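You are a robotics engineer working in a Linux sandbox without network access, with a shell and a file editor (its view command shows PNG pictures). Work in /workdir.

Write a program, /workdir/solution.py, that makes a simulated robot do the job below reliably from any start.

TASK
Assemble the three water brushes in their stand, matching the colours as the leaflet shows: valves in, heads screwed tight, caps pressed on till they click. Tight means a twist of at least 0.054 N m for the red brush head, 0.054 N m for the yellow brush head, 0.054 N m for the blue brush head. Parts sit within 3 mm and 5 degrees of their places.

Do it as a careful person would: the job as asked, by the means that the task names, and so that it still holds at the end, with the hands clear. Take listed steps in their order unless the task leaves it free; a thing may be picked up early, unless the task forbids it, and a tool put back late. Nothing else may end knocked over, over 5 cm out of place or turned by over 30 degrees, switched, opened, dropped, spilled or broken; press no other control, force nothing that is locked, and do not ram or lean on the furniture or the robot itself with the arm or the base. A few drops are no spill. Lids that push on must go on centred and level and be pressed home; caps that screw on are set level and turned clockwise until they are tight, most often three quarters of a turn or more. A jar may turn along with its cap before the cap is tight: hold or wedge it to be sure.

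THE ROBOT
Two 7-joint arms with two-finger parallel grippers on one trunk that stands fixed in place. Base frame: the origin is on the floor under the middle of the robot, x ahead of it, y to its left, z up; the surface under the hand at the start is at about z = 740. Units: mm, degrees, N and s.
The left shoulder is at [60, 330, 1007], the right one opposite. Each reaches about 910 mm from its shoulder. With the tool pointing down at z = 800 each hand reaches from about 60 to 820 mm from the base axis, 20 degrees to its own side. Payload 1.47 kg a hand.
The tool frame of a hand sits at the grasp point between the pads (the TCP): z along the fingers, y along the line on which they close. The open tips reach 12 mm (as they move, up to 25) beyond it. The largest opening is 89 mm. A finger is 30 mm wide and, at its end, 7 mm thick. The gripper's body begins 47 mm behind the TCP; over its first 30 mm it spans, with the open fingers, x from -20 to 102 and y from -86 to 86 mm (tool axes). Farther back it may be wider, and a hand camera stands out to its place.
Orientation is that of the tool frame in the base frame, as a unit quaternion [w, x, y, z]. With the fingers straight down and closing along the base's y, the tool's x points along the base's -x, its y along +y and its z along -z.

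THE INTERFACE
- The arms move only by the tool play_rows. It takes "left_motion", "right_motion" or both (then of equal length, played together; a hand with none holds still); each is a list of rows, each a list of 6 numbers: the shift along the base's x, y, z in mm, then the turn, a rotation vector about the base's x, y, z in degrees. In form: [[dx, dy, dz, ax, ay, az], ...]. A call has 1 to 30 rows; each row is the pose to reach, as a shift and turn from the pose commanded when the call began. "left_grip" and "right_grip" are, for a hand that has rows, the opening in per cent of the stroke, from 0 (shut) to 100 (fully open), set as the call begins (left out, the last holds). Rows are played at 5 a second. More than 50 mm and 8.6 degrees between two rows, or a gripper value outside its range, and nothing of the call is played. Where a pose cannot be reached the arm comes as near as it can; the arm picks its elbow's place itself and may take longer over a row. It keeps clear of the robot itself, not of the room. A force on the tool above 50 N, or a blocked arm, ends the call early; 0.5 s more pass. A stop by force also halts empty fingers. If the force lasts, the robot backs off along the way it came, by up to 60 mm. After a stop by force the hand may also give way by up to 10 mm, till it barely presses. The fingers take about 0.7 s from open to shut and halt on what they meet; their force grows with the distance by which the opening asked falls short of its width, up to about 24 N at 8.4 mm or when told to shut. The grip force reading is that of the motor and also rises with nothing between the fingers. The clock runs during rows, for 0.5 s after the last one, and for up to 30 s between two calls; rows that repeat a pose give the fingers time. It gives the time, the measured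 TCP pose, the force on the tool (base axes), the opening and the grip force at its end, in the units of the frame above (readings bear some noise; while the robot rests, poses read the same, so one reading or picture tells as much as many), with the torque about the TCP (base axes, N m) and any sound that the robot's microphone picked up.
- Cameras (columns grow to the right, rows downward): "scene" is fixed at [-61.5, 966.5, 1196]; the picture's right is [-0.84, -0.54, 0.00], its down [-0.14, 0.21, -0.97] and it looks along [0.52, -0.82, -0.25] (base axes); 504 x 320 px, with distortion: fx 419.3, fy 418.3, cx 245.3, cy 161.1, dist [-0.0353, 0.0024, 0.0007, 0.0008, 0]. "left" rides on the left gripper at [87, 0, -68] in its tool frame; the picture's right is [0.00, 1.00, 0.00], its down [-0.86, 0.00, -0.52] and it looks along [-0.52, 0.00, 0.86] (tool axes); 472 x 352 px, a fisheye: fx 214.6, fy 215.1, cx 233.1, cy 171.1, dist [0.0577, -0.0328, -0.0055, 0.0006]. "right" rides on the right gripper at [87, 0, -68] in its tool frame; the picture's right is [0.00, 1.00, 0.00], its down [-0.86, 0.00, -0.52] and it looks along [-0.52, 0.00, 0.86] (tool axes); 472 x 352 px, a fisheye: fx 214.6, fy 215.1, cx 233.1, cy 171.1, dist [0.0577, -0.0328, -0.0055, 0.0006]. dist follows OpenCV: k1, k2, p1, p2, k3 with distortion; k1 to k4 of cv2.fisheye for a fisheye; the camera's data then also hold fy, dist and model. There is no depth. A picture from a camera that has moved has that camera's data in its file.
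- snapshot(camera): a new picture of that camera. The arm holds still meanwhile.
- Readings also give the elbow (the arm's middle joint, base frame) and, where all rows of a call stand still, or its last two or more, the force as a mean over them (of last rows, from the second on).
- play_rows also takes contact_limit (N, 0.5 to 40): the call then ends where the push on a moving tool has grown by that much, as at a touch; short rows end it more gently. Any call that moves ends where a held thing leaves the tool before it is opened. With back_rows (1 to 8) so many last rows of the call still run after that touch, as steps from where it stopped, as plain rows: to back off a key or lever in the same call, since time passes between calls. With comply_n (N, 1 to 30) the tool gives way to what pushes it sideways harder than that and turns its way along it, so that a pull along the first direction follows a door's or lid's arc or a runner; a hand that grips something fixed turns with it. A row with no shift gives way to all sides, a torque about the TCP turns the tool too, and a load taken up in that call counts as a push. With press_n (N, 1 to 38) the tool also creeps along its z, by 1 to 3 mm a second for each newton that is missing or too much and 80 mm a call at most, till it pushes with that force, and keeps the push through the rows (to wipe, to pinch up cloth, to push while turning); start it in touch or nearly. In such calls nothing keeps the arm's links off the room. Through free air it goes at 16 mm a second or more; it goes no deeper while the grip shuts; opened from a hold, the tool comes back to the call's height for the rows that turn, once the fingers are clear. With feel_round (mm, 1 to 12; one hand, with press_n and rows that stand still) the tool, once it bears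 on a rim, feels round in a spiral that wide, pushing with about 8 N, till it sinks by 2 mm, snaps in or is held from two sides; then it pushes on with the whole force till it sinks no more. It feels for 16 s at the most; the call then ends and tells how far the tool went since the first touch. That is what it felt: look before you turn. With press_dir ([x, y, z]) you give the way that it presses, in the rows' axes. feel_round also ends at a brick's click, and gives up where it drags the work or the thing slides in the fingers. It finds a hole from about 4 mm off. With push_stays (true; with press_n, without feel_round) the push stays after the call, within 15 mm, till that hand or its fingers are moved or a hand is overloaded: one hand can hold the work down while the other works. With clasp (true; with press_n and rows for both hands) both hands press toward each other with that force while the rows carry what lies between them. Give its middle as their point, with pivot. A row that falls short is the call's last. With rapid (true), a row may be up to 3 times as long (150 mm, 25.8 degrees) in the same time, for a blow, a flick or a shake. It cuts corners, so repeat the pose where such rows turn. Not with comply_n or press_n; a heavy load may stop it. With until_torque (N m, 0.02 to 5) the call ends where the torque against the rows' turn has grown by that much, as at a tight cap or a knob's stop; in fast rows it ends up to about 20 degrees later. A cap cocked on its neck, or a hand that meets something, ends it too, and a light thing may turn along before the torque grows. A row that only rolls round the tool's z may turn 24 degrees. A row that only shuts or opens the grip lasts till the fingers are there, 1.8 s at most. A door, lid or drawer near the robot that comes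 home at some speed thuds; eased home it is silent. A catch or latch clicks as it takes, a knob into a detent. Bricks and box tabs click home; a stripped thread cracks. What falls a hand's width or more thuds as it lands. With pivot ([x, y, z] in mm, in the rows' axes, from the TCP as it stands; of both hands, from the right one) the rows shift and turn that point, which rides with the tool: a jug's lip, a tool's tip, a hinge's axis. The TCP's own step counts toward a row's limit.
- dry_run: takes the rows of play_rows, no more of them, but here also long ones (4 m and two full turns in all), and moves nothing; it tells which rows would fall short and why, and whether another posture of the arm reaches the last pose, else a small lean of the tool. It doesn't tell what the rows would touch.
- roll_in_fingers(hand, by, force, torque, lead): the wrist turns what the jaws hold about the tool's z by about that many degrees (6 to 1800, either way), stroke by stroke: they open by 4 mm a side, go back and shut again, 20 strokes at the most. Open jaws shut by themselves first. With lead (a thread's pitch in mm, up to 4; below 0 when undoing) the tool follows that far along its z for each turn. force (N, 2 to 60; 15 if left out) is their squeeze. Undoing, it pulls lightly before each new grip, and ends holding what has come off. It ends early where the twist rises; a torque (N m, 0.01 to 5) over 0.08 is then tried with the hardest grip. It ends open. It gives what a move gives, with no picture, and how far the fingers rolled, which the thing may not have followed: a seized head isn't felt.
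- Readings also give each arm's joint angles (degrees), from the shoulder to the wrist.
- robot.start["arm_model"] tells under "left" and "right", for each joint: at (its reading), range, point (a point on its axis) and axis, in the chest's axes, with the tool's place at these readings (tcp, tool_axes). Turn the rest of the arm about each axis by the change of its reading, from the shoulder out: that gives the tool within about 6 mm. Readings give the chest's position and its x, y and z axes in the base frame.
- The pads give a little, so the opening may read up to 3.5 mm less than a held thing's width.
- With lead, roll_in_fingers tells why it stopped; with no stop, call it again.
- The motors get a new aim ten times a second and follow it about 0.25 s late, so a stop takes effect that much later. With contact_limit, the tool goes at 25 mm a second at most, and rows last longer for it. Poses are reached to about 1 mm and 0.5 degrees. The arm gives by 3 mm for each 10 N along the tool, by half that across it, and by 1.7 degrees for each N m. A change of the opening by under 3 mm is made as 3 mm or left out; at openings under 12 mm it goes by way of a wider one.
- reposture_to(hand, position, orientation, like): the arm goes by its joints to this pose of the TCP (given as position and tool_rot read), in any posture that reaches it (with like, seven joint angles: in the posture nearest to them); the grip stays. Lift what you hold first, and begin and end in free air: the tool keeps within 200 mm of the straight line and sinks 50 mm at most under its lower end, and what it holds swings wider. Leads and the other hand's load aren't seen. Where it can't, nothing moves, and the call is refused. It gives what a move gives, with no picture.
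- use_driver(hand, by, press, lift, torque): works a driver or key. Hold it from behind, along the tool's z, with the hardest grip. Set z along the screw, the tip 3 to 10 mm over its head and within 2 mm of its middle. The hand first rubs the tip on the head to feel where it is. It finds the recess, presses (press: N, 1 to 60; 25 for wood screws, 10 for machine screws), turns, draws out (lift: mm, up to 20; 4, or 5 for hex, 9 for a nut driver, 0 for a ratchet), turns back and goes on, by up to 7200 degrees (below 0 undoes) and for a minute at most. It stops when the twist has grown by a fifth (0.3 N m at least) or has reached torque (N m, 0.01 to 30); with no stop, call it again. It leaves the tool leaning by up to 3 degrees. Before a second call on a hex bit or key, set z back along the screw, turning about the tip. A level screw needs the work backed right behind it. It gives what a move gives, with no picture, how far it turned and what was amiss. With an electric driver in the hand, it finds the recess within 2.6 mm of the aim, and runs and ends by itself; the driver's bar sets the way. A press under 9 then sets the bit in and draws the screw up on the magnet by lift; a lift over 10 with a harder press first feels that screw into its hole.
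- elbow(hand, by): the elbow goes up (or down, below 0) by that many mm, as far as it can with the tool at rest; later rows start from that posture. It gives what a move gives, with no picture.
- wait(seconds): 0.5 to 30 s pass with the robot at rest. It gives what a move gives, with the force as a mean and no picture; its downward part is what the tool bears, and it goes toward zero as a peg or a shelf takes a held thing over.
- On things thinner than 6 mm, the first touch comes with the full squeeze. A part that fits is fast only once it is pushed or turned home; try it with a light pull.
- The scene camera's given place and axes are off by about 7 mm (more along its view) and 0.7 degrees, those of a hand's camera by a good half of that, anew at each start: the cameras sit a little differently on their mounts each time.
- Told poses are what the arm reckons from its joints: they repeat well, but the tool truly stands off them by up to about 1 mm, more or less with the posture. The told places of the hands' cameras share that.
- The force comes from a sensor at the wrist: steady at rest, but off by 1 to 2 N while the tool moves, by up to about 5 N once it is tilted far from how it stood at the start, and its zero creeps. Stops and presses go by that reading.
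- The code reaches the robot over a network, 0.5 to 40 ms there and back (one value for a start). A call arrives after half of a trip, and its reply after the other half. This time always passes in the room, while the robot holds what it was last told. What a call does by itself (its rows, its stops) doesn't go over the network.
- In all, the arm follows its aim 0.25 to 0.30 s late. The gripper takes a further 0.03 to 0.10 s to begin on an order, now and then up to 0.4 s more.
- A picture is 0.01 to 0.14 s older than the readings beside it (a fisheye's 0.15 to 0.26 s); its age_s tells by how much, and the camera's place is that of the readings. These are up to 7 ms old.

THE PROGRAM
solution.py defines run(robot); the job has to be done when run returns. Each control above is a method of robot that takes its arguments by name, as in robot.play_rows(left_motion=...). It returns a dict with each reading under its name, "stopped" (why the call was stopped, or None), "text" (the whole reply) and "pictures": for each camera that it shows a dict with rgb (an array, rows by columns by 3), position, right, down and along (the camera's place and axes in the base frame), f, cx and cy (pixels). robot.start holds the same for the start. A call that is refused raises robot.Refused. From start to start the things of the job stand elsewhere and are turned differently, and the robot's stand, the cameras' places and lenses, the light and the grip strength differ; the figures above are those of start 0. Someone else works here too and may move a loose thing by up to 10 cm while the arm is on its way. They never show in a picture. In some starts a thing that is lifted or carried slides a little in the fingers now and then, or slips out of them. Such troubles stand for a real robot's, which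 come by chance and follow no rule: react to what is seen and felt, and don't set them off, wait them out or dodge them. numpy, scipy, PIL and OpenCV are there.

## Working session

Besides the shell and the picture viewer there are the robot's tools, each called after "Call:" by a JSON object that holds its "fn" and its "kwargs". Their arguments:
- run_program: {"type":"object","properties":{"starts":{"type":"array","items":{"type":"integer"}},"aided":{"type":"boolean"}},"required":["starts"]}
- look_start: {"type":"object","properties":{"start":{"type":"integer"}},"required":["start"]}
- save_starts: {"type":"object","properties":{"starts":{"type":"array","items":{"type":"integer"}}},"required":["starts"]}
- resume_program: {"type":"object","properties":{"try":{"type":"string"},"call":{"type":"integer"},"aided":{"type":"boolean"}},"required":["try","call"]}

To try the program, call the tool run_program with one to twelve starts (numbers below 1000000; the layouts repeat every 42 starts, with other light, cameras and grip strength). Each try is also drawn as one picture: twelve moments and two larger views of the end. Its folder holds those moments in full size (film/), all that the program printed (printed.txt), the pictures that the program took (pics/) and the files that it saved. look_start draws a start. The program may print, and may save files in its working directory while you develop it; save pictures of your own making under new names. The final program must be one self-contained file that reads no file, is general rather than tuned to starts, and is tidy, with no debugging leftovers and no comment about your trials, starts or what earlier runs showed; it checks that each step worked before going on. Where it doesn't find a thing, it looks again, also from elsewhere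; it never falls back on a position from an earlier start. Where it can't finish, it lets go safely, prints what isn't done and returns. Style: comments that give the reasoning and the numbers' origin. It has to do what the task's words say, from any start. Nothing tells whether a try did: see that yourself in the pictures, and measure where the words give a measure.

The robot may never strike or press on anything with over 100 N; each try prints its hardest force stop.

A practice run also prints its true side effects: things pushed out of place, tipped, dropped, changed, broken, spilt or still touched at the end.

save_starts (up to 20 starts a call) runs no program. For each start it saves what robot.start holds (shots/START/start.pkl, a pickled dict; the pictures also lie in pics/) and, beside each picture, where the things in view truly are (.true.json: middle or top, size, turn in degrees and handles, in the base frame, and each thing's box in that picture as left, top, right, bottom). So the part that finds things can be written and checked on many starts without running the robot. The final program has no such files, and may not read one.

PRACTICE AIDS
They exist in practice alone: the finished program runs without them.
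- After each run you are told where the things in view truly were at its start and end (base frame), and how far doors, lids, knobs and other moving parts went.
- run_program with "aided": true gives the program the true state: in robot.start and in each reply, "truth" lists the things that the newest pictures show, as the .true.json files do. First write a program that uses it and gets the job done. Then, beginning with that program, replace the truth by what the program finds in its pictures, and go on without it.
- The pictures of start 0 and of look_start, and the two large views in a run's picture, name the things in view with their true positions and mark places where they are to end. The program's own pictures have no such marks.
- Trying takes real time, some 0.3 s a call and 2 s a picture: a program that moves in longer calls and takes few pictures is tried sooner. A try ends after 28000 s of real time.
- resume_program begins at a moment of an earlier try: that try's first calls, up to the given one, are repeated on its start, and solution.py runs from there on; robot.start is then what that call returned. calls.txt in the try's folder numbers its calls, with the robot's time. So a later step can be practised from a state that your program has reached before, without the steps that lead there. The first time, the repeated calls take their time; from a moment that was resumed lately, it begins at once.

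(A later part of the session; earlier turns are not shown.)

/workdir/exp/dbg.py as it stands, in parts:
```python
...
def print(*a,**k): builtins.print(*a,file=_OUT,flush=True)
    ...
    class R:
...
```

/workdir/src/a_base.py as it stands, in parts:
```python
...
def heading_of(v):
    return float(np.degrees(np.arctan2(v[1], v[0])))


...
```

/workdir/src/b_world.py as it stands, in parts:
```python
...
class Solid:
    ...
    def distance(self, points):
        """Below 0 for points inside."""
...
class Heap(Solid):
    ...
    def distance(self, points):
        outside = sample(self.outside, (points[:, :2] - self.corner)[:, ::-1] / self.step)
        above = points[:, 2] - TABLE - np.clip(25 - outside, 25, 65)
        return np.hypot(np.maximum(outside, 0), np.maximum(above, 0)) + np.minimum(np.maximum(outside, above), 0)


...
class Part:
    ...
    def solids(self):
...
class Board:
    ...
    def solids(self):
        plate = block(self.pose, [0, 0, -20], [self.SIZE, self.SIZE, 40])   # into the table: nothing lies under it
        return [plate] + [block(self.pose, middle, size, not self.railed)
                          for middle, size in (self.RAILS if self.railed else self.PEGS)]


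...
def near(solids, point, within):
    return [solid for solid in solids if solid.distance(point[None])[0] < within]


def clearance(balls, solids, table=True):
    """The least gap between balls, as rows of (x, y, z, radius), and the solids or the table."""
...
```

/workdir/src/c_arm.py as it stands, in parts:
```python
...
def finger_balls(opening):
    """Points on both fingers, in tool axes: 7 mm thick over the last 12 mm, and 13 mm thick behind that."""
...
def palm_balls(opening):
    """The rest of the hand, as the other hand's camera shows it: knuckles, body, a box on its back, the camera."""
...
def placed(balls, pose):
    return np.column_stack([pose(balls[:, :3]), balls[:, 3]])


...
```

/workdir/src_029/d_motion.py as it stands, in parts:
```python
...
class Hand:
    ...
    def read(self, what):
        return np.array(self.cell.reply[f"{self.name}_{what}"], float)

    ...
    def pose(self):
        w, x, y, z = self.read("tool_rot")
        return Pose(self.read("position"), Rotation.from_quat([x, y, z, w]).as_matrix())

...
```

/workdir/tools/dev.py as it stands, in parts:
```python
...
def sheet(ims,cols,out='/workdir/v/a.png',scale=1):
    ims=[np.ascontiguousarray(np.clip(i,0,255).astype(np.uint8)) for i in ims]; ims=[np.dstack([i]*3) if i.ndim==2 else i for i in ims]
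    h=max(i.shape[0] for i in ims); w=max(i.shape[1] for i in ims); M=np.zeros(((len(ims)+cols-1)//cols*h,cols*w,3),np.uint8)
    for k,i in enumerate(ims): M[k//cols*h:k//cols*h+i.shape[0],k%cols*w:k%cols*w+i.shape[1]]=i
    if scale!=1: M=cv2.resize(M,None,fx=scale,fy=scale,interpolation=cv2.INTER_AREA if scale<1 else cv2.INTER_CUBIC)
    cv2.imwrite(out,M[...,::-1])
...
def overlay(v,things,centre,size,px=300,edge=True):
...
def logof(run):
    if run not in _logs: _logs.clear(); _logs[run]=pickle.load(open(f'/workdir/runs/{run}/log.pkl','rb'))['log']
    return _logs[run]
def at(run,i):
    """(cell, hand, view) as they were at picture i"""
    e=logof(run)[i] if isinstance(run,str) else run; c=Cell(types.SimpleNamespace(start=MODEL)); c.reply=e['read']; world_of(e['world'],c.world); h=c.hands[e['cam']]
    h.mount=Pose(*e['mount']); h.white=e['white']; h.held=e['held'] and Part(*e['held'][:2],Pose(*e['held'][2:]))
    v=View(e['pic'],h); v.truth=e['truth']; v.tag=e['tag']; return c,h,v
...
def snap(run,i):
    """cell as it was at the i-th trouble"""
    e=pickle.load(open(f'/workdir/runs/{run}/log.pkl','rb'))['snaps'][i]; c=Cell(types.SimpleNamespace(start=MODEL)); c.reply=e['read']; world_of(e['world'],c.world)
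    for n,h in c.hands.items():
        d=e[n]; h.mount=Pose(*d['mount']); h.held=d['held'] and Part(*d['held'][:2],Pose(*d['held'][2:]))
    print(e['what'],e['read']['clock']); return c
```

Call:
{"fn": "run_program", "kwargs": {"starts": [174,48,90,6,164,166,168,170,171,172], "aided": true}}

```text
start 174: the program ran to its end; ended at 2305 s after 1381 calls; force stops 0; side effects: none; picture: runs/032_start174/film.png
truly, at the start (base frame, mm): water brush stand middle [675.0, 48.0, 758.0], turned -160.0 degrees; red water brush barrel middle [669.0, 225.0, 768.0], turned -110.0 degrees; flow valve middle [829.0, 348.0, 751.0], turned 138.0 degrees; yellow water brush barrel middle [712.0, 341.0, 768.0], turned -110.0 degrees; flow valve middle [775.0, 357.0, 760.0], turned 97.0 degrees; blue water brush barrel middle [690.0, 283.0, 768.0], turned -110.0 degrees; flow valve middle [736.0, 191.0, 760.0], turned 171.0 degrees; red brush head middle [694.0, -276.0, 759.0], turned -41.0 degrees; red brush cap middle [732.0, -121.0, 759.0], turned -45.0 degrees; yellow brush head middle [640.0, -143.0, 759.0], turned -53.0 degrees; yellow brush cap middle [668.0, -212.0, 759.0], turned -41.0 degrees; blue brush head middle [738.0, -170.0, 759.0], turned -66.0 degrees; blue brush cap middle [917.0, -199.0, 750.0], turned 4.0 degrees; water brush parts board middle [717.0, 273.0, 751.0], turned -110.0 degrees; water brush parts board middle [735.0, -180.0, 748.0], turned -90.0 degrees
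truly, at the end (base frame, mm): water brush stand middle [675.0, 48.0, 758.0], turned -160.0 degrees; red water brush barrel middle [728.0, 63.0, 799.0], turned -160.0 degrees; yellow water brush barrel middle [676.0, 44.0, 799.0], turned -160.0 degrees; blue water brush barrel middle [624.0, 24.0, 799.0], turned -163.0 degrees; red brush head middle [728.0, 63.0, 867.0], turned -112.0 degrees; red brush cap middle [728.0, 63.0, 890.0], turned -97.0 degrees; yellow brush head middle [676.0, 44.0, 868.0], turned -110.0 degrees; yellow brush cap middle [676.0, 44.0, 890.0], turned -171.0 degrees; blue brush head middle [624.0, 24.0, 870.0], turned -116.0 degrees; blue brush cap middle [864.0, -214.0, 750.0], turned -173.0 degrees; red painting shirt middle [662.0, -487.0, 762.0], its own corners (two of the hem, then the upper outer ends) [[642.0, -529.0, 741.0], [677.0, -494.0, 762.0], [596.0, -571.0, 743.0], [737.0, -519.0, 741.0]], the middle of its top edge [584.0, -387.0, 744.0], 24% lying open
11 fast; clock 2304.8 real 4900 cpu 436

start 48: the program ran to its end; ended at 1725 s after 935 calls; force stops 0; side effects: none; picture: runs/032_start48/film.png
truly, at the start (base frame, mm): water brush stand middle [675.0, 48.0, 758.0], turned -160.0 degrees; red water brush barrel middle [669.0, 225.0, 768.0], turned -110.0 degrees; yellow water brush barrel middle [712.0, 341.0, 768.0], turned -110.0 degrees; blue water brush barrel middle [690.0, 283.0, 768.0], turned -110.0 degrees; flow valve middle [736.0, 191.0, 760.0], turned 171.0 degrees; red brush head middle [694.0, -276.0, 759.0], turned -41.0 degrees; red brush cap middle [732.0, -121.0, 759.0], turned -45.0 degrees; yellow brush head middle [640.0, -143.0, 759.0], turned -53.0 degrees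; yellow brush cap middle [668.0, -212.0, 759.0], turned -41.0 degrees; blue brush head middle [738.0, -170.0, 759.0], turned -66.0 degrees; blue brush cap middle [917.0, -199.0, 750.0], turned 4.0 degrees; water brush parts board middle [735.0, -180.0, 748.0], turned -90.0 degrees
truly, at the end (base frame, mm): water brush stand middle [675.0, 48.0, 758.0], turned -160.0 degrees; red water brush barrel middle [729.0, 63.0, 799.0], turned -161.0 degrees; yellow water brush barrel middle [676.0, 44.0, 799.0], turned -163.0 degrees; blue water brush barrel middle [624.0, 24.0, 799.0], turned -162.0 degrees; red brush head middle [729.0, 63.0, 867.0], turned -120.0 degrees; red brush cap middle [729.0, 63.0, 890.0], turned -96.0 degrees; yellow brush head middle [676.0, 44.0, 868.0], turned -105.0 degrees; yellow brush cap middle [676.0, 44.0, 891.0], turned -146.0 degrees; blue brush head middle [624.0, 24.0, 870.0], turned -118.0 degrees; red painting shirt middle [662.0, -487.0, 762.0], its own corners (two of the hem, then the upper outer ends) [[642.0, -529.0, 741.0], [677.0, -494.0, 762.0], [596.0, -571.0, 743.0], [737.0, -519.0, 741.0]], the middle of its top edge [584.0, -387.0, 744.0], 24% lying open
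12 fast; clock 1725.3 real 3921 cpu 313

start 90: the program ran to its end; ended at 1586 s after 895 calls; force stops 0; side effects: none; picture: runs/032_start90/film.png
truly, at the start (base frame, mm): water brush stand middle [675.0, 47.0, 758.0], turned -160.0 degrees; red water brush barrel middle [669.0, 225.0, 768.0], turned -110.0 degrees; yellow water brush barrel middle [712.0, 341.0, 768.0], turned -110.0 degrees; flow valve middle [775.0, 357.0, 760.0], turned 97.0 degrees; blue water brush barrel middle [690.0, 283.0, 768.0], turned -110.0 degrees; flow valve middle [736.0, 191.0, 760.0], turned 171.0 degrees; red brush head middle [693.0, -276.0, 759.0], turned -41.0 degrees; red brush cap middle [732.0, -121.0, 759.0], turned -45.0 degrees; yellow brush head middle [640.0, -143.0, 759.0], turned -53.0 degrees; yellow brush cap middle [667.0, -213.0, 759.0], turned -41.0 degrees; blue brush head middle [738.0, -170.0, 759.0], turned -66.0 degrees; blue brush cap middle [917.0, -199.0, 750.0], turned 4.0 degrees; red painting shirt middle [662.0, -487.0, 762.0], its own corners (two of the hem, then the upper outer ends) [[642.0, -529.0, 741.0], [676.0, -494.0, 762.0], [595.0, -571.0, 743.0], [736.0, -519.0, 741.0]], the middle of its top edge [584.0, -387.0, 744.0], 24% lying open
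truly, at the end (base frame, mm): water brush stand middle [609.0, 78.0, 758.0], turned -164.0 degrees; red water brush barrel middle [664.0, 90.0, 799.0], turned -167.0 degrees; yellow water brush barrel middle [610.0, 75.0, 799.0], turned -166.0 degrees; blue water brush barrel middle [556.0, 60.0, 799.0], turned -165.0 degrees; red brush head middle [664.0, 90.0, 867.0], turned -104.0 degrees; red brush cap middle [664.0, 90.0, 890.0], turned -131.0 degrees; yellow brush head middle [610.0, 75.0, 868.0], turned -105.0 degrees; yellow brush cap middle [610.0, 75.0, 890.0], turned -76.0 degrees; blue brush head middle [556.0, 60.0, 870.0], turned -92.0 degrees; blue brush cap middle [556.0, 60.0, 890.0], turned -72.0 degrees; red painting shirt middle [662.0, -487.0, 762.0], its own corners (two of the hem, then the upper outer ends) [[642.0, -529.0, 741.0], [676.0, -494.0, 762.0], [595.0, -571.0, 743.0], [736.0, -519.0, 741.0]], the middle of its top edge [584.0, -387.0, 744.0], 24% lying open
12 fast; clock 1585.7 real 3314 cpu 282

start 6: the program ran to its end; ended at 1946 s after 1144 calls; force stops 0; side effects: none; picture: runs/032_start6/film.png
truly, at the start (base frame, mm): water brush stand middle [675.0, 47.0, 758.0], turned -160.0 degrees; red water brush barrel middle [669.0, 225.0, 768.0], turned -110.0 degrees; yellow water brush barrel middle [712.0, 341.0, 768.0], turned -110.0 degrees; blue water brush barrel middle [690.0, 283.0, 768.0], turned -110.0 degrees; flow valve middle [736.0, 191.0, 760.0], turned 171.0 degrees; red brush head middle [693.0, -276.0, 759.0], turned -41.0 degrees; red brush cap middle [732.0, -121.0, 759.0], turned -45.0 degrees; yellow brush head middle [640.0, -143.0, 759.0], turned -53.0 degrees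; yellow brush cap middle [667.0, -213.0, 759.0], turned -41.0 degrees; blue brush head middle [738.0, -170.0, 759.0], turned -66.0 degrees; blue brush cap middle [917.0, -199.0, 750.0], turned 4.0 degrees; water brush parts board middle [717.0, 273.0, 751.0], turned -110.0 degrees
truly, at the end (base frame, mm): water brush stand middle [675.0, 47.0, 758.0], turned -160.0 degrees; red water brush barrel middle [729.0, 63.0, 799.0], turned -161.0 degrees; yellow water brush barrel middle [676.0, 44.0, 799.0], turned -162.0 degrees; blue water brush barrel middle [624.0, 24.0, 799.0], turned -162.0 degrees; red brush head middle [729.0, 63.0, 867.0], turned -116.0 degrees; red brush cap middle [729.0, 63.0, 890.0], turned -104.0 degrees; yellow brush head middle [676.0, 44.0, 868.0], turned -161.0 degrees; yellow brush cap middle [676.0, 44.0, 890.0], turned -146.0 degrees; blue brush head middle [624.0, 24.0, 870.0], turned -119.0 degrees; blue brush cap middle [624.0, 24.0, 890.0], turned -103.0 degrees; red painting shirt middle [662.0, -487.0, 762.0], its own corners (two of the hem, then the upper outer ends) [[642.0, -529.0, 741.0], [676.0, -494.0, 762.0], [595.0, -571.0, 743.0], [736.0, -519.0, 741.0]], the middle of its top edge [584.0, -387.0, 744.0], 24% lying open
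12 fast; clock 1946.0 real 4264 cpu 339

start 164: the program ran to its end; ended at 1354 s after 769 calls; force stops 0; side effects: none; picture: runs/032_start164/film.png
truly, at the start (base frame, mm): water brush stand middle [521.0, 7.0, 758.0], turned 83.0 degrees; red water brush barrel middle [597.0, 178.0, 768.0], turned -94.0 degrees; yellow water brush barrel middle [607.0, 302.0, 768.0], turned -94.0 degrees; flow valve middle [674.0, 136.0, 760.0], turned -44.0 degrees; blue water brush barrel middle [602.0, 240.0, 768.0], turned -94.0 degrees; flow valve middle [719.0, 154.0, 760.0], turned 5.0 degrees; red brush head middle [680.0, -100.0, 749.0], turned 115.0 degrees; red brush cap middle [554.0, -294.0, 759.0], turned 138.0 degrees; yellow brush head middle [455.0, -218.0, 750.0], turned 175.0 degrees; yellow brush cap middle [722.0, -258.0, 759.0], turned -150.0 degrees; blue brush head middle [603.0, -117.0, 752.0], turned 172.0 degrees; blue brush cap middle [653.0, -245.0, 759.0], turned 50.0 degrees; water brush parts board middle [631.0, 238.0, 751.0], turned -94.0 degrees; water brush parts board middle [635.0, -230.0, 748.0], turned -90.0 degrees
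truly, at the end (base frame, mm): water brush stand middle [521.0, 7.0, 758.0], turned 83.0 degrees; red water brush barrel middle [510.0, -48.0, 799.0], turned -99.0 degrees; flow valve middle [524.0, 63.0, 851.0], turned 71.0 degrees; yellow water brush barrel middle [517.0, 7.0, 799.0], turned -99.0 degrees; flow valve middle [510.0, -48.0, 851.0], turned 178.0 degrees; blue water brush barrel middle [524.0, 63.0, 799.0], turned -99.0 degrees; flow valve middle [517.0, 8.0, 851.0], turned -21.0 degrees; red brush head middle [510.0, -48.0, 867.0], turned -9.0 degrees; red brush cap middle [510.0, -48.0, 890.0], turned -103.0 degrees; yellow brush head middle [517.0, 7.0, 868.0], turned -98.0 degrees; yellow brush cap middle [517.0, 7.0, 890.0], turned 156.0 degrees; blue brush head middle [524.0, 63.0, 870.0], turned -158.0 degrees; blue brush cap middle [524.0, 63.0, 890.0], turned -168.0 degrees; red painting shirt middle [562.0, -537.0, 762.0], its own corners (two of the hem, then the upper outer ends) [[542.0, -579.0, 741.0], [577.0, -544.0, 762.0], [496.0, -621.0, 743.0], [637.0, -569.0, 741.0]], the middle of its top edge [484.0, -437.0, 744.0], 24% lying open
12 fast; clock 1354.2 real 3260 cpu 239

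start 166: the program ran to its end; ended at 1307 s after 754 calls; force stops 0; side effects: none; picture: runs/032_start166/film.png
truly, at the start (base frame, mm): water brush stand middle [590.0, 1.0, 758.0], turned -75.0 degrees; red water brush barrel middle [612.0, 163.0, 768.0], turned -84.0 degrees; flow valve middle [482.0, 259.0, 746.0], turned -84.0 degrees; yellow water brush barrel middle [599.0, 286.0, 768.0], turned -84.0 degrees; blue water brush barrel middle [605.0, 225.0, 768.0], turned -84.0 degrees; flow valve middle [738.0, 128.0, 751.0], turned -139.0 degrees; red brush head middle [680.0, -152.0, 758.0], turned -89.0 degrees; red brush cap middle [452.0, -222.0, 750.0], turned -154.0 degrees; yellow brush head middle [580.0, -277.0, 759.0], turned -79.0 degrees; yellow brush cap middle [639.0, -234.0, 759.0], turned 87.0 degrees; blue brush head middle [642.0, -177.0, 758.0], turned 20.0 degrees; blue brush cap middle [556.0, -144.0, 759.0], turned -51.0 degrees; water brush parts board middle [636.0, -236.0, 748.0], turned -89.0 degrees; water brush parts board middle [634.0, 227.0, 751.0], turned -84.0 degrees
truly, at the end (base frame, mm): water brush stand middle [591.0, 1.0, 758.0], turned -76.0 degrees; red water brush barrel middle [580.0, 57.0, 799.0], turned -77.0 degrees; flow valve middle [594.0, 2.0, 851.0], turned -108.0 degrees; yellow water brush barrel middle [594.0, 2.0, 799.0], turned -77.0 degrees; flow valve middle [608.0, -52.0, 851.0], turned -127.0 degrees; blue water brush barrel middle [608.0, -52.0, 799.0], turned -77.0 degrees; flow valve middle [580.0, 57.0, 851.0], turned 33.0 degrees; red brush head middle [580.0, 57.0, 867.0], turned 133.0 degrees; red brush cap middle [580.0, 57.0, 890.0], turned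 -48.0 degrees; yellow brush head middle [594.0, 2.0, 868.0], turned -144.0 degrees; yellow brush cap middle [594.0, 2.0, 890.0], turned -153.0 degrees; blue brush head middle [608.0, -52.0, 870.0], turned -92.0 degrees; blue brush cap middle [608.0, -52.0, 890.0], turned -177.0 degrees; red painting shirt middle [562.0, -537.0, 762.0], its own corners (two of the hem, then the upper outer ends) [[542.0, -579.0, 741.0], [577.0, -544.0, 762.0], [496.0, -621.0, 743.0], [637.0, -569.0, 741.0]], the middle of its top edge [484.0, -437.0, 744.0], 24% lying open
12 fast; clock 1307.1 real 3005 cpu 222

start 168: the program ran to its end; ended at 1305 s after 764 calls; force stops 0; side effects: none; picture: runs/032_start168/film.png
truly, at the start (base frame, mm): water brush stand middle [542.0, -48.0, 758.0], turned 104.0 degrees; red water brush barrel middle [566.0, 134.0, 768.0], turned -97.0 degrees; flow valve middle [674.0, 92.0, 760.0], turned -151.0 degrees; yellow water brush barrel middle [581.0, 257.0, 768.0], turned -97.0 degrees; flow valve middle [705.0, 276.0, 760.0], turned -31.0 degrees; blue water brush barrel middle [573.0, 195.0, 768.0], turned -97.0 degrees; flow valve middle [599.0, 286.0, 760.0], turned 6.0 degrees; red brush head middle [792.0, -296.0, 750.0], turned 172.0 degrees; red brush cap middle [767.0, -206.0, 750.0], turned 8.0 degrees; yellow brush head middle [622.0, -375.0, 759.0], turned -170.0 degrees; yellow brush cap middle [757.0, -360.0, 750.0], turned 3.0 degrees; blue brush head middle [540.0, -208.0, 758.0], turned -10.0 degrees; blue brush cap middle [636.0, -252.0, 759.0], turned 88.0 degrees; red painting shirt middle [562.0, -587.0, 762.0], its own corners (two of the hem, then the upper outer ends) [[542.0, -629.0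, 741.0], [577.0, -594.0, 762.0], [496.0, -671.0, 743.0], [637.0, -619.0, 741.0]], the middle of its top edge [484.0, -487.0, 744.0], 24% lying open; water brush parts board middle [602.0, 192.0, 751.0], turned -97.0 degrees
truly, at the end (base frame, mm): water brush stand middle [542.0, -48.0, 758.0], turned 104.0 degrees; red water brush barrel middle [552.0, -103.0, 799.0], turned -78.0 degrees; flow valve middle [524.0, 5.0, 851.0], turned 16.0 degrees; yellow water brush barrel middle [538.0, -49.0, 799.0], turned -77.0 degrees; flow valve middle [552.0, -103.0, 851.0], turned -137.0 degrees; blue water brush barrel middle [524.0, 5.0, 799.0], turned -77.0 degrees; flow valve middle [538.0, -49.0, 851.0], turned -86.0 degrees; red brush head middle [552.0, -103.0, 867.0], turned 135.0 degrees; red brush cap middle [552.0, -103.0, 890.0], turned 58.0 degrees; yellow brush head middle [538.0, -49.0, 868.0], turned -110.0 degrees; yellow brush cap middle [538.0, -49.0, 890.0], turned -69.0 degrees; blue brush head middle [524.0, 5.0, 870.0], turned -160.0 degrees; blue brush cap middle [524.0, 5.0, 890.0], turned -174.0 degrees; red painting shirt middle [562.0, -587.0, 762.0], its own corners (two of the hem, then the upper outer ends) [[542.0, -629.0, 741.0], [577.0, -594.0, 762.0], [496.0, -671.0, 743.0], [637.0, -619.0, 741.0]], the middle of its top edge [484.0, -487.0, 744.0], 24% lying open; water brush parts board middle [635.0, -280.0, 748.0], turned -90.0 degrees
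12 fast; clock 1305.5 real 3050 cpu 222

start 170: the program ran to its end; ended at 1380 s after 791 calls; force stops 0; side effects: none; picture: runs/032_start170/film.png
truly, at the start (base frame, mm): water brush stand middle [587.0, 39.0, 758.0], turned 16.0 degrees; red water brush barrel middle [614.0, 166.0, 768.0], turned -88.0 degrees; flow valve middle [536.0, 218.0, 751.0], turned -56.0 degrees; yellow water brush barrel middle [610.0, 290.0, 768.0], turned -88.0 degrees; flow valve middle [728.0, 327.0, 760.0], turned 50.0 degrees; blue water brush barrel middle [612.0, 228.0, 768.0], turned -88.0 degrees; flow valve middle [609.0, 134.0, 760.0], turned -82.0 degrees; red brush head middle [652.0, -277.0, 758.0], turned 152.0 degrees; red brush cap middle [771.0, -253.0, 750.0], turned 168.0 degrees; yellow brush head middle [787.0, -328.0, 750.0], turned -50.0 degrees; yellow brush cap middle [538.0, -148.0, 759.0], turned 5.0 degrees; blue brush head middle [686.0, -364.0, 750.0], turned 146.0 degrees; blue brush cap middle [536.0, -321.0, 758.0], turned 104.0 degrees; water brush parts board middle [641.0, 229.0, 751.0], turned -88.0 degrees; water brush parts board middle [627.0, -222.0, 748.0], turned -85.0 degrees
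truly, at the end (base frame, mm): water brush stand middle [587.0, 39.0, 758.0], turned 16.0 degrees; red water brush barrel middle [532.0, 28.0, 799.0], turned -166.0 degrees; yellow water brush barrel middle [586.0, 43.0, 799.0], turned -165.0 degrees; blue water brush barrel middle [640.0, 58.0, 799.0], turned -167.0 degrees; red brush head middle [532.0, 28.0, 867.0], turned -135.0 degrees; red brush cap middle [532.0, 28.0, 890.0], turned 43.0 degrees; yellow brush head middle [586.0, 43.0, 868.0], turned 38.0 degrees; yellow brush cap middle [586.0, 43.0, 890.0], turned -77.0 degrees; blue brush head middle [640.0, 58.0, 870.0], turned -142.0 degrees; blue brush cap middle [640.0, 58.0, 890.0], turned -105.0 degrees; red painting shirt middle [562.0, -537.0, 762.0], its own corners (two of the hem, then the upper outer ends) [[542.0, -579.0, 741.0], [577.0, -544.0, 762.0], [496.0, -621.0, 743.0], [637.0, -569.0, 741.0]], the middle of its top edge [484.0, -437.0, 744.0], 24% lying open
12 fast; clock 1380.3 real 3231 cpu 243

start 171: the program ran to its end; ended at 1335 s after 783 calls; force stops 0; side effects: none; picture: runs/032_start171/film.png
truly, at the start (base frame, mm): water brush stand middle [532.0, -1.0, 758.0], turned 67.0 degrees; red water brush barrel middle [606.0, 168.0, 768.0], turned -90.0 degrees; flow valve middle [680.0, 125.0, 751.0], turned -142.0 degrees; yellow water brush barrel middle [606.0, 292.0, 768.0], turned -90.0 degrees; flow valve middle [682.0, 344.0, 746.0], turned -180.0 degrees; blue water brush barrel middle [606.0, 230.0, 768.0], turned -90.0 degrees; flow valve middle [615.0, 138.0, 760.0], turned 101.0 degrees; red brush head middle [642.0, -354.0, 750.0], turned 7.0 degrees; red brush cap middle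 [663.0, -300.0, 759.0], turned -148.0 degrees; yellow brush head middle [555.0, -221.0, 759.0], turned -12.0 degrees; yellow brush cap middle [670.0, -127.0, 758.0], turned -15.0 degrees; blue brush head middle [452.0, -331.0, 750.0], turned -148.0 degrees; blue brush cap middle [648.0, -216.0, 759.0], turned -74.0 degrees; water brush parts board middle [635.0, 230.0, 751.0], turned -90.0 degrees; water brush parts board middle [635.0, -230.0, 748.0], turned -90.0 degrees
truly, at the end (base frame, mm): water brush stand middle [532.0, -1.0, 758.0], turned 67.0 degrees; red water brush barrel middle [507.0, -51.0, 799.0], turned -114.0 degrees; flow valve middle [507.0, -51.0, 851.0], turned 153.0 degrees; yellow water brush barrel middle [529.0, 1.0, 799.0], turned -113.0 degrees; flow valve middle [550.0, 52.0, 851.0], turned -127.0 degrees; blue water brush barrel middle [550.0, 52.0, 799.0], turned -114.0 degrees; flow valve middle [528.0, 1.0, 851.0], turned 112.0 degrees; red brush head middle [507.0, -51.0, 867.0], turned 3.0 degrees; red brush cap middle [507.0, -51.0, 890.0], turned -132.0 degrees; yellow brush head middle [529.0, 1.0, 868.0], turned 177.0 degrees; yellow brush cap middle [529.0, 1.0, 890.0], turned 160.0 degrees; blue brush head middle [550.0, 52.0, 870.0], turned -33.0 degrees; blue brush cap middle [550.0, 52.0, 890.0], turned 150.0 degrees; red painting shirt middle [562.0, -537.0, 762.0], its own corners (two of the hem, then the upper outer ends) [[542.0, -579.0, 741.0], [577.0, -544.0, 762.0], [496.0, -621.0, 743.0], [637.0, -569.0, 741.0]], the middle of its top edge [484.0, -437.0, 744.0], 24% lying open
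12 fast; clock 1334.8 real 2982 cpu 218

start 172: the program ran to its end; ended at 1343 s after 788 calls; force stops 0; side effects: none; picture: runs/032_start172/film.png
truly, at the start (base frame, mm): water brush stand middle [553.0, 67.0, 758.0], turned -54.0 degrees; red water brush barrel middle [618.0, 221.0, 768.0], turned -83.0 degrees; flow valve middle [801.0, 311.0, 746.0], turned -118.0 degrees; yellow water brush barrel middle [603.0, 344.0, 768.0], turned -83.0 degrees; flow valve middle [655.0, 450.0, 746.0], turned 166.0 degrees; blue water brush barrel middle [611.0, 282.0, 768.0], turned -83.0 degrees; flow valve middle [608.0, 253.0, 760.0], turned -169.0 degrees; red brush head middle [646.0, -9.0, 750.0], turned 92.0 degrees; red brush cap middle [660.0, -261.0, 759.0], turned 37.0 degrees; yellow brush head middle [718.0, -212.0, 759.0], turned 115.0 degrees; yellow brush cap middle [533.0, -164.0, 759.0], turned 147.0 degrees; blue brush head middle [729.0, -173.0, 758.0], turned -109.0 degrees; blue brush cap middle [723.0, -94.0, 759.0], turned -90.0 degrees; red painting shirt middle [562.0, -487.0, 762.0], its own corners (two of the hem, then the upper outer ends) [[542.0, -529.0, 741.0], [576.0, -494.0, 762.0], [495.0, -571.0, 743.0], [636.0, -519.0, 741.0]], the middle of its top edge [484.0, -387.0, 744.0], 24% lying open; water brush parts board middle [640.0, 286.0, 751.0], turned -83.0 degrees
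truly, at the end (base frame, mm): water brush stand middle [553.0, 67.0, 758.0], turned -54.0 degrees; red water brush barrel middle [524.0, 115.0, 799.0], turned -56.0 degrees; flow valve middle [589.0, 24.0, 851.0], turned -78.0 degrees; yellow water brush barrel middle [556.0, 69.0, 799.0], turned -56.0 degrees; flow valve middle [523.0, 115.0, 851.0], turned 162.0 degrees; blue water brush barrel middle [589.0, 24.0, 799.0], turned -55.0 degrees; flow valve middle [556.0, 69.0, 851.0], turned -126.0 degrees; red brush head middle [524.0, 115.0, 867.0], turned 154.0 degrees; red brush cap middle [524.0, 115.0, 890.0], turned -125.0 degrees; yellow brush head middle [556.0, 69.0, 868.0], turned -144.0 degrees; yellow brush cap middle [556.0, 69.0, 890.0], turned -111.0 degrees; blue brush head middle [589.0, 24.0, 870.0], turned -110.0 degrees; blue brush cap middle [589.0, 24.0, 890.0], turned -115.0 degrees; red painting shirt middle [562.0, -487.0, 762.0], its own corners (two of the hem, then the upper outer ends) [[542.0, -529.0, 741.0], [576.0, -494.0, 762.0], [495.0, -571.0, 743.0], [636.0, -519.0, 741.0]], the middle of its top edge [484.0, -387.0, 744.0], 24% lying open; water brush parts board middle [640.0, 286.0, 751.0], turned -83.0 degrees
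12 fast; clock 1343.4 real 3097 cpu 223
```

```bash
cd /workdir && export OMP_NUM_THREADS=1; python tools/sum.py 032 | cut -c1-700; for s in 174 6; do echo == $s; grep -n "snap \|SHOVE\|blue cap\|LAY\|touch shove\|touch come" runs/032_start$s/trace.txt | grep -v "STOCK" | grep "^[0-9]*:\(  snap\|[A-Z]\|   ex\|     t\)" | cut -c1-170 | tail -45; done
```

```text
6: 176 LAY; 419 yellow barrel doesn't go in; 508 valve sits otherwise in fingers than was planned for x3; 525 LAY; 780 valve MISS; 1624 SHOVE x4; 1756 fingers find no hold on blue cap; 1769 SHOVE x3; 1931 All three brushes are assembled.; 1931 END 1946.0 real 4264 cpu 339
48: 172 LAY x2; 1121 SHOVE x4; 1249 fingers find no hold on blue cap; 1438 SHOVE x4; 1594 fingers find no hold on blue cap; 1635 LAY; 1712 All three brushes are assembled.; 1712 END 1725.3 real 3921 cpu 313
90: 46 calib left False [4.45 0.92 8.34]; 218 LAY x2; 1185 SHOVE x4; 1311 fingers find no hold on blue cap; 1327 SHOVE x2; 1423 LAY; 1571 All three brushes are assembled.; 1571 END 1585.7 real 3314 cpu 282
164: 379 LAY x2; 492 SLIP; 496 hopoff; 496 left hand was held up on its way; 635 LAY; 1343 All three brushes are assembled.; 1343 END 1354.2 real 3260 cpu 239
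166: 370 LAY x3; 1294 All three brushes are assembled.; 1294 END 1307.1 real 3005 cpu 222
168: 363 LAY x4; 1293 All three brushes are assembled.; 1293 END 1305.5 real 3050 cpu 222
170: 361 LAY x2; 471 SLIP; 485 valve isn't between fingers; 626 LAY; 852 yellow head MISS; 1366 All three brushes are assembled.; 1366 END 1380.3 real 3231 cpu 243
171: 382 LAY x4; 1284 hopoff; 1284 right arm took another posture than one that was checked; 1323 All three brushes are assembled.; 1323 END 1334.8 real 2982 cpu 218
172: 368 LAY x4; 1330 All three brushes are assembled.; 1330 END 1343.4 real 3097 cpu 223
174: 508 LAY; 1150 SLIP; 1159 yellow cap isn't between fingers; 1214 SHOVE x4; 1341 fingers find no hold on blue cap; 1450 SHOVE x4; 1624 fingers find no hold on blue cap; 1723 SHOVE x2; 1803 fingers met something on their way down to blue cap x12; 2299 Not done: blue cap; 2299 END 2304.8 real 4900 cpu 436
== 174
500:   examined blue cap [ 861.8 -216.3  751.1] [ 0.11 -0.99  0.  ] err [ 1.8 -1.3  1.1] tilt 90/90
501:PICK blue cap right t=1939.3 pitch 90 side 1 tip [-1.5 30. ] open 28.0 merit 0.84 tilt 22
504:     touch come_down lim 3 at [ 853.9 -222.8  778.3] short [ 0.2 -0.   5.4] F [ 0.9 -1.   1. ] w 28.1
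505:  snap 14 t=1952.5 the fingers met something on their way down to the blue cap
507:EXAMINE blue cap right t=1952.5 [ 862. -216.  751.]
510:   examined blue cap [ 861.4 -216.   750.6] [ 0.11 -0.99  0.  ] err [ 1.4 -1.   0.6] tilt 90/90
511:PICK blue cap right t=1960.9 pitch 90 side 1 tip [-1.5 32. ] open 28.0 merit 0.81 tilt 22
514:     touch come_down lim 3 at [ 853.5 -224.7  778. ] short [-0.  -0.3  5.6] F [ 0.9 -1.3  0.8] w 28.1
515:  snap 15 t=1974.5 the fingers met something on their way down to the blue cap
517:EXAMINE blue cap right t=1974.5 [ 861. -216.  751.]
520:   examined blue cap [ 861.7 -215.9  751.4] [ 0.11 -0.99  0.  ] err [ 1.7 -0.9  1.4] tilt 90/90
521:PICK blue cap right t=1983.8 pitch 90 side 1 tip [-2.25 30.  ] open 28.0 merit 0.85 tilt 22
524:     touch come_down lim 3 at [ 853.4 -222.7  777.9] short [-0.5 -0.4  5.4] F [ 0.7 -1.5  1.4] w 28.1
525:  snap 16 t=1997.6 the fingers met something on their way down to the blue cap
542:EXAMINE blue cap right t=2067.9 [ 863. -216.  748.]
545:   examined blue cap [ 861.5 -215.8  750.7] [ 0.12 -0.99  0.  ] err [ 1.5 -0.8  0.7] tilt 90/90
546:PICK blue cap right t=2087.4 pitch 90 side 1 tip [-1.5 30. ] open 23.0 merit 0.74 tilt 22
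549:     touch come_down lim 3 at [ 853.5 -222.1  777.3] short [0.1 0.1 4.8] F [ 0.6 -1.2  1.4] w 22.9
550:  snap 17 t=2100.2 the fingers met something on their way down to the blue cap
552:EXAMINE blue cap right t=2100.2 [ 861. -216.  751.]
555:   examined blue cap [ 865.6 -216.2  751.4] [ 0.13 -0.99 -0.  ] err [ 1.6 -2.2  1.4] tilt 90/90
556:PICK blue cap right t=2110.3 pitch 90 side 1 tip [-1.5 30. ] open 28.0 merit 0.89 tilt 22
559:     touch come_down lim 3 at [ 857.6 -222.7  778. ] short [0.  0.1 4.8] F [ 0.6 -1.1  0.5] w 28.1
560:  snap 18 t=2126.0 the fingers met something on their way down to the blue cap
562:EXAMINE blue cap right t=2126.0 [ 866. -216.  751.]
565:   examined blue cap [ 865.  -215.5  751.5] [ 0.13 -0.99 -0.  ] err [ 1.  -1.5  1.5] tilt 90/90
566:PICK blue cap right t=2137.1 pitch 90 side 1 tip [-1.5 30. ] open 28.0 merit 0.89 tilt 22
569:     touch come_down lim 3 at [ 856.5 -222.4  778.1] short [-0.5 -0.4  4.8] F [ 0.6 -1.1  0.9] w 28.1
570:  snap 19 t=2150.3 the fingers met something on their way down to the blue cap
587:EXAMINE blue cap right t=2220.3 [ 866. -215.  748.]
590:   examined blue cap [ 865.5 -216.1  750.9] [ 0.12 -0.99  0.  ] err [ 1.5 -2.1  0.9] tilt 90/90
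591:PICK blue cap right t=2240.4 pitch 90 side 1 tip [-1.5 30. ] open 28.0 merit 0.85 tilt 22
594:     touch come_down lim 3 at [ 857.8 -222.5  777.8] short [0.3 0.1 5.2] F [ 0.9 -1.2  1.2] w 28.1
595:  snap 20 t=2253.6 the fingers met something on their way down to the blue cap
597:EXAMINE blue cap right t=2253.6 [ 866. -216.  751.]
600:   examined blue cap [ 865.8 -216.   751.1] [ 0.13 -0.99 -0.  ] err [ 1.8 -2.   1.1] tilt 90/90
601:PICK blue cap right t=2263.1 pitch 90 side 1 tip [-1.5 30. ] open 28.0 merit 0.86 tilt 22
604:     touch come_down lim 3 at [ 858.1 -222.2  778. ] short [0.4 0.4 5.1] F [ 0.5 -1.1  1.1] w 28.1
605:  snap 21 t=2277.1 the fingers met something on their way down to the blue cap
607:EXAMINE blue cap right t=2277.1 [ 866. -216.  751.]
610:   examined blue cap [ 865.  -215.4  750.9] [ 0.12 -0.99 -0.  ] err [ 1.  -1.4  0.9] tilt 90/90
611:PICK blue cap right t=2286.6 pitch 90 side 1 tip [-1.5 30. ] open 28.0 merit 0.85 tilt 22
614:     touch come_down lim 3 at [ 856.6 -222.2  778. ] short [-0.4 -0.3  5.3] F [ 0.6 -1.5  1.6] w 28.1
615:  snap 22 t=2299.9 the fingers met something on their way down to the blue cap
617:Not done: blue cap
== 6
20:  snap 3 t=86.5 the right hand can't reach its place
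23:  snap 4 t=97.0 the right hand can't reach its place
24:  snap 5 t=97.0 the right hand can't reach its place
25:  snap 6 t=97.0 the right hand can't reach its place
26:  snap 7 t=97.0 the right hand can't reach its place
39:LAY red barrel t=176.2
130:  snap 8 t=419.7 the yellow barrel doesn't go in
167:  snap 9 t=508.9 the valve sits otherwise in the fingers than was planned for
172:  snap 10 t=514.4 the valve sits otherwise in the fingers than was planned for
181:  snap 11 t=525.4 the valve sits otherwise in the fingers than was planned for
183:LAY valve t=525.4
259:  snap 12 t=780.9 the valve isn't where it seemed to be
433:EXAMINE blue cap right t=1603.0 [ 917. -197.  749.]
436:   examined blue cap [ 916.7 -198.7  750.2] [ 0.08 -1.   -0.  ] err [-0.3  0.3  0.2] tilt 90/90
437:SHOVE blue cap right t=1624.0 (array([ 921.14, -193.94,  779.97]), array([ 0.82,  0.13, -0.56]), array([ 0.25, -0.95,  0.16]), array([-0.94, -0.34,  0.  ]))
440:     touch shove lim 4 at [ 907.4 -197.2  783.7] short [23.9 10.2  3.7] F [ 2.3 -0.5 -1.1] w 0.0
441:EXAMINE blue cap right t=1649.9 [ 903. -202.  750.]
444:   examined blue cap [ 914.1 -199.1  749.9] [ 0.08 -1.   -0.  ] err [-0.9  0.9 -0.1] tilt 90/90
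445:SHOVE blue cap right t=1665.7 (array([ 918.16, -194.23,  780.99]), array([ 0.73,  0.11, -0.67]), array([ 0.28, -0.95,  0.14]), array([-0.94, -0.34,  0.  ]))
448:     touch shove lim 4 at [ 908.9 -197.7  783.4] short [28.4 10.   2.4] F [ 2.2 -0.3  1.1] w 0.0
449:EXAMINE blue cap right t=1688.2 [ 905. -203.  750.]
452:   examined blue cap [ 906.6 -200.5  750.6] [ 0.07 -1.   -0.  ] err [-0.4  0.5  0.6] tilt 90/90
453:SHOVE blue cap right t=1700.8 (array([ 917.89, -195.46,  777.6 ]), array([ 0.82,  0.13, -0.56]), array([-0.44, -0.5 , -0.75]), array([-0.83, -0.56,  0.  ]))
456:     touch shove lim 4 at [ 900.9 -207.   778.9] short [16.2 10.7  1.3] F [ 2.   0.5 -0.1] w 0.0
457:EXAMINE blue cap right t=1720.5 [ 890. -212.  751.]
460:   examined blue cap [ 901.2 -203.5  749.8] [ 0.08 -1.    0.  ] err [ 0.2  0.5 -0.2] tilt 90/90
461:SHOVE blue cap right t=1734.6 (array([ 914.08, -196.36,  778.51]), array([ 0.73,  0.11, -0.67]), array([-0.53, -0.52, -0.67]), array([-0.83, -0.56,  0.  ]))
464:     touch shove lim 4 at [ 892.1 -212.2  780.8] short [11.   6.8  2.3] F [ 2.3 -0.6  0.7] w 0.0
465:  snap 13 t=1756.7 the fingers find no hold on the blue cap
467:EXAMINE blue cap right t=1756.7 [ 879. -219.  750.]
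470:   examined blue cap [ 889.2 -207.2  749.9] [ 0.07 -1.    0.  ] err [-0.8  0.8 -0.1] tilt 90/90
471:SHOVE blue cap right t=1769.2 (array([ 910.8 , -203.85,  764.51]), array([ 0.74,  0.11, -0.67]), array([-0.67, -0.03, -0.74]), array([-1.  , -0.07,  0.  ]))
474:     touch shove lim 4 at [ 896.2 -204.8  767.6] short [25.3  2.   3.1] F [ 2.3 -0.2  0. ] w 0.0
475:EXAMINE blue cap right t=1791.0 [ 875. -208.  750.]
478:   examined blue cap [ 880.3 -208.1  749.9] [ 0.07 -1.   -0.  ] err [-0.7  0.9 -0.1] tilt 90/90
479:SHOVE blue cap right t=1806.2 (array([ 899.89, -196.72,  768.05]), array([ 0.74,  0.11, -0.67]), array([-0.53, -0.51, -0.67]), array([-0.83, -0.56,  0.  ]))
482:     touch shove lim 4 at [ 890.2 -203.8  769.6] short [23.5 15.2  1.6] F [ 2.1 -0.6 -0.3] w 0.0
483:EXAMINE blue cap right t=1828.5 [ 871. -215.  750.]
486:   examined blue cap [ 878.1 -209.3  750.1] [ 0.08 -1.   -0.  ] err [0.1 0.7 0.1] tilt 90/90
487:SHOVE blue cap right t=1843.8 (array([ 897.44, -197.43,  768.36]), array([ 0.74,  0.11, -0.67]), array([0.53, 0.52, 0.67]), array([-0.82, -0.57,  0.  ]))
490:     touch shove lim 4 at [ 883.2 -208.5  770.4] short [18.7 11.7  2. ] F [ 2.5 -1.7  0.5] w 0.0
491:EXAMINE blue cap right t=1866.8 [ 864. -220.  750.]
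494:   examined blue cap [ 867.  -213.5  749.8] [ 0.11 -0.99  0.  ] err [-0.   0.5 -0.2] tilt 90/90
495:PICK blue cap right t=1878.5 pitch 90 side 1 tip [-1.5 30. ] open 23.0 merit 0.68 tilt 22
500:PUT blue cap blue t=1896.4
```

```bash
cd /workdir && export OMP_NUM_THREADS=1; sed -n 478,506p runs/032_start174/trace.txt | cut -c1-200; cat > exp/r9.py <<'E'
exec(open('/workdir/tools/dev.py').read())
run='032_start174'; c=snap(run,14); h=c.hands['right']; w=c.world
print([(b.pose.p,heading_of(b.pose.R[:,0]),b.railed) for b in w.boards]); L=logof(run)
i=max(k for k,e in enumerate(L) if e['read']['clock']<1952.5)
print([t for t in L[i]['truth'] if 'board' in t['name'] or 'blue brush cap' in t['name']])
print(h.joints,h.pose.p,h.pose.R)
tool=h.pose-Z*55
F=tool(finger_balls(28.)[:,:3]); print('low',F[:,2].min(),F[F[:,2].argmin()])
for s in near(w.solids(),tool.p,120): print(type(s).__name__,s.pose.p,s.distance(F).min().round(1),clearance(placed(palm_balls(28.),tool),[s],False))
ims=[]
for k in (i-2,i-1,i):
    cc,hh,v=at(run,k); ims.append(overlay(v,w.loose+w.boards,w.loose[0].middle,130,400))
sheet(ims,3)
E
python exp/r9.py
```

```text
     come_down fit 0.82 [ 858.4 -192.2  750.8]
     touch come_down lim 3 at [ 853.7 -223.3  777.2] short [ 0.5 -0.1  4.3] F [ 1.2 -1.2  0.3] w 22.9
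  snap 13 t=1850.4 the fingers met something on their way down to the blue cap
the fingers met something on their way down to the blue cap
  pic 135 survey t=1858.6
  pic 136 survey t=1862.1
  pic 137 survey t=1865.2
  pic 138 survey t=1872.4
  pic 139 survey t=1876.9
  pic 140 survey t=1882.5
  pic 141 survey t=1887.5
  pic 142 survey t=1892.9
  pic 143 survey t=1896.3
  pic 144 survey t=1899.3
  pic 145 survey t=1906.3
  pic 146 survey t=1910.9
  pic 147 survey t=1916.3
  pic 148 survey t=1920.4
STOCK 1920.4 stand [677.  44. 776.] boards 2 clutter 1 ['blue cap [ 863. -216.  748.]']
EXAMINE blue cap right t=1920.4 [ 863. -216.  748.]
  pic 149 examine t=1935.3
  pic 150 examine t=1939.3
   examined blue cap [ 861.8 -216.3  751.1] [ 0.11 -0.99  0.  ] err [ 1.8 -1.3  1.1] tilt 90/90
PICK blue cap right t=1939.3 pitch 90 side 1 tip [-1.5 30. ] open 28.0 merit 0.84 tilt 22
  pic 151 pick t=1946.9
     come_down fit 0.85 [ 858.8 -191.6  751. ]
     touch come_down lim 3 at [ 853.9 -222.8  778.3] short [ 0.2 -0.   5.4] F [ 0.9 -1.   1. ] w 28.1
  snap 14 t=1952.5 the fingers met something on their way down to the blue cap
the fingers met something on their way down to the blue cap
the fingers met something on their way down to the blue cap 1952.5
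[(array([ 737.92, -181.87,  749.  ]), -179.63757228484673, False), (array([717.41, 273.16, 749.  ]), -20.360187943474408, True)]
[{'name': 'blue brush cap', 'centre': [860.0, -215.0, 750.0], 'size': [20.0, 20.0, 49.0], 'yaw': -173.0, 'tilt': 90, 'foot_top_z': [736.0, 764.0]}, {'name': 'water brush parts board', 'centre': [736.0, -180.0, 748.0], 'size': [200.0, 200.0, 17.0], 'yaw': -90.0, 'tilt': 0, 'foot_top_z': [740.0, 757.0]}]
[10.9 67.1 -7.5 43.2  7.8 48.2 88.8] [ 853.3 -222.5  827.4] [[ 0.11 -0.92  0.37]
 [-0.99 -0.1   0.04]
 [ 0.   -0.37 -0.93]]
low 741.5587676790308 [ 841.4  -208.83  741.56]
Solid [ 737.92 -181.87  729.  ] 1.1 28.540260485450233
Solid [ 787.53 -120.55  753.  ] 92.0 60.0
Solid [ 787.91 -181.55  753.  ] 42.2 46.22886876887148
Solid [ 788.3  -242.55  753.  ] 35.4 28.49644918613179
Solid [ 861.82 -216.29  751.07] 3.9 39.78522802305102
Solid [992.43  38.71 856.64] 36.5 55.7475747902176
```

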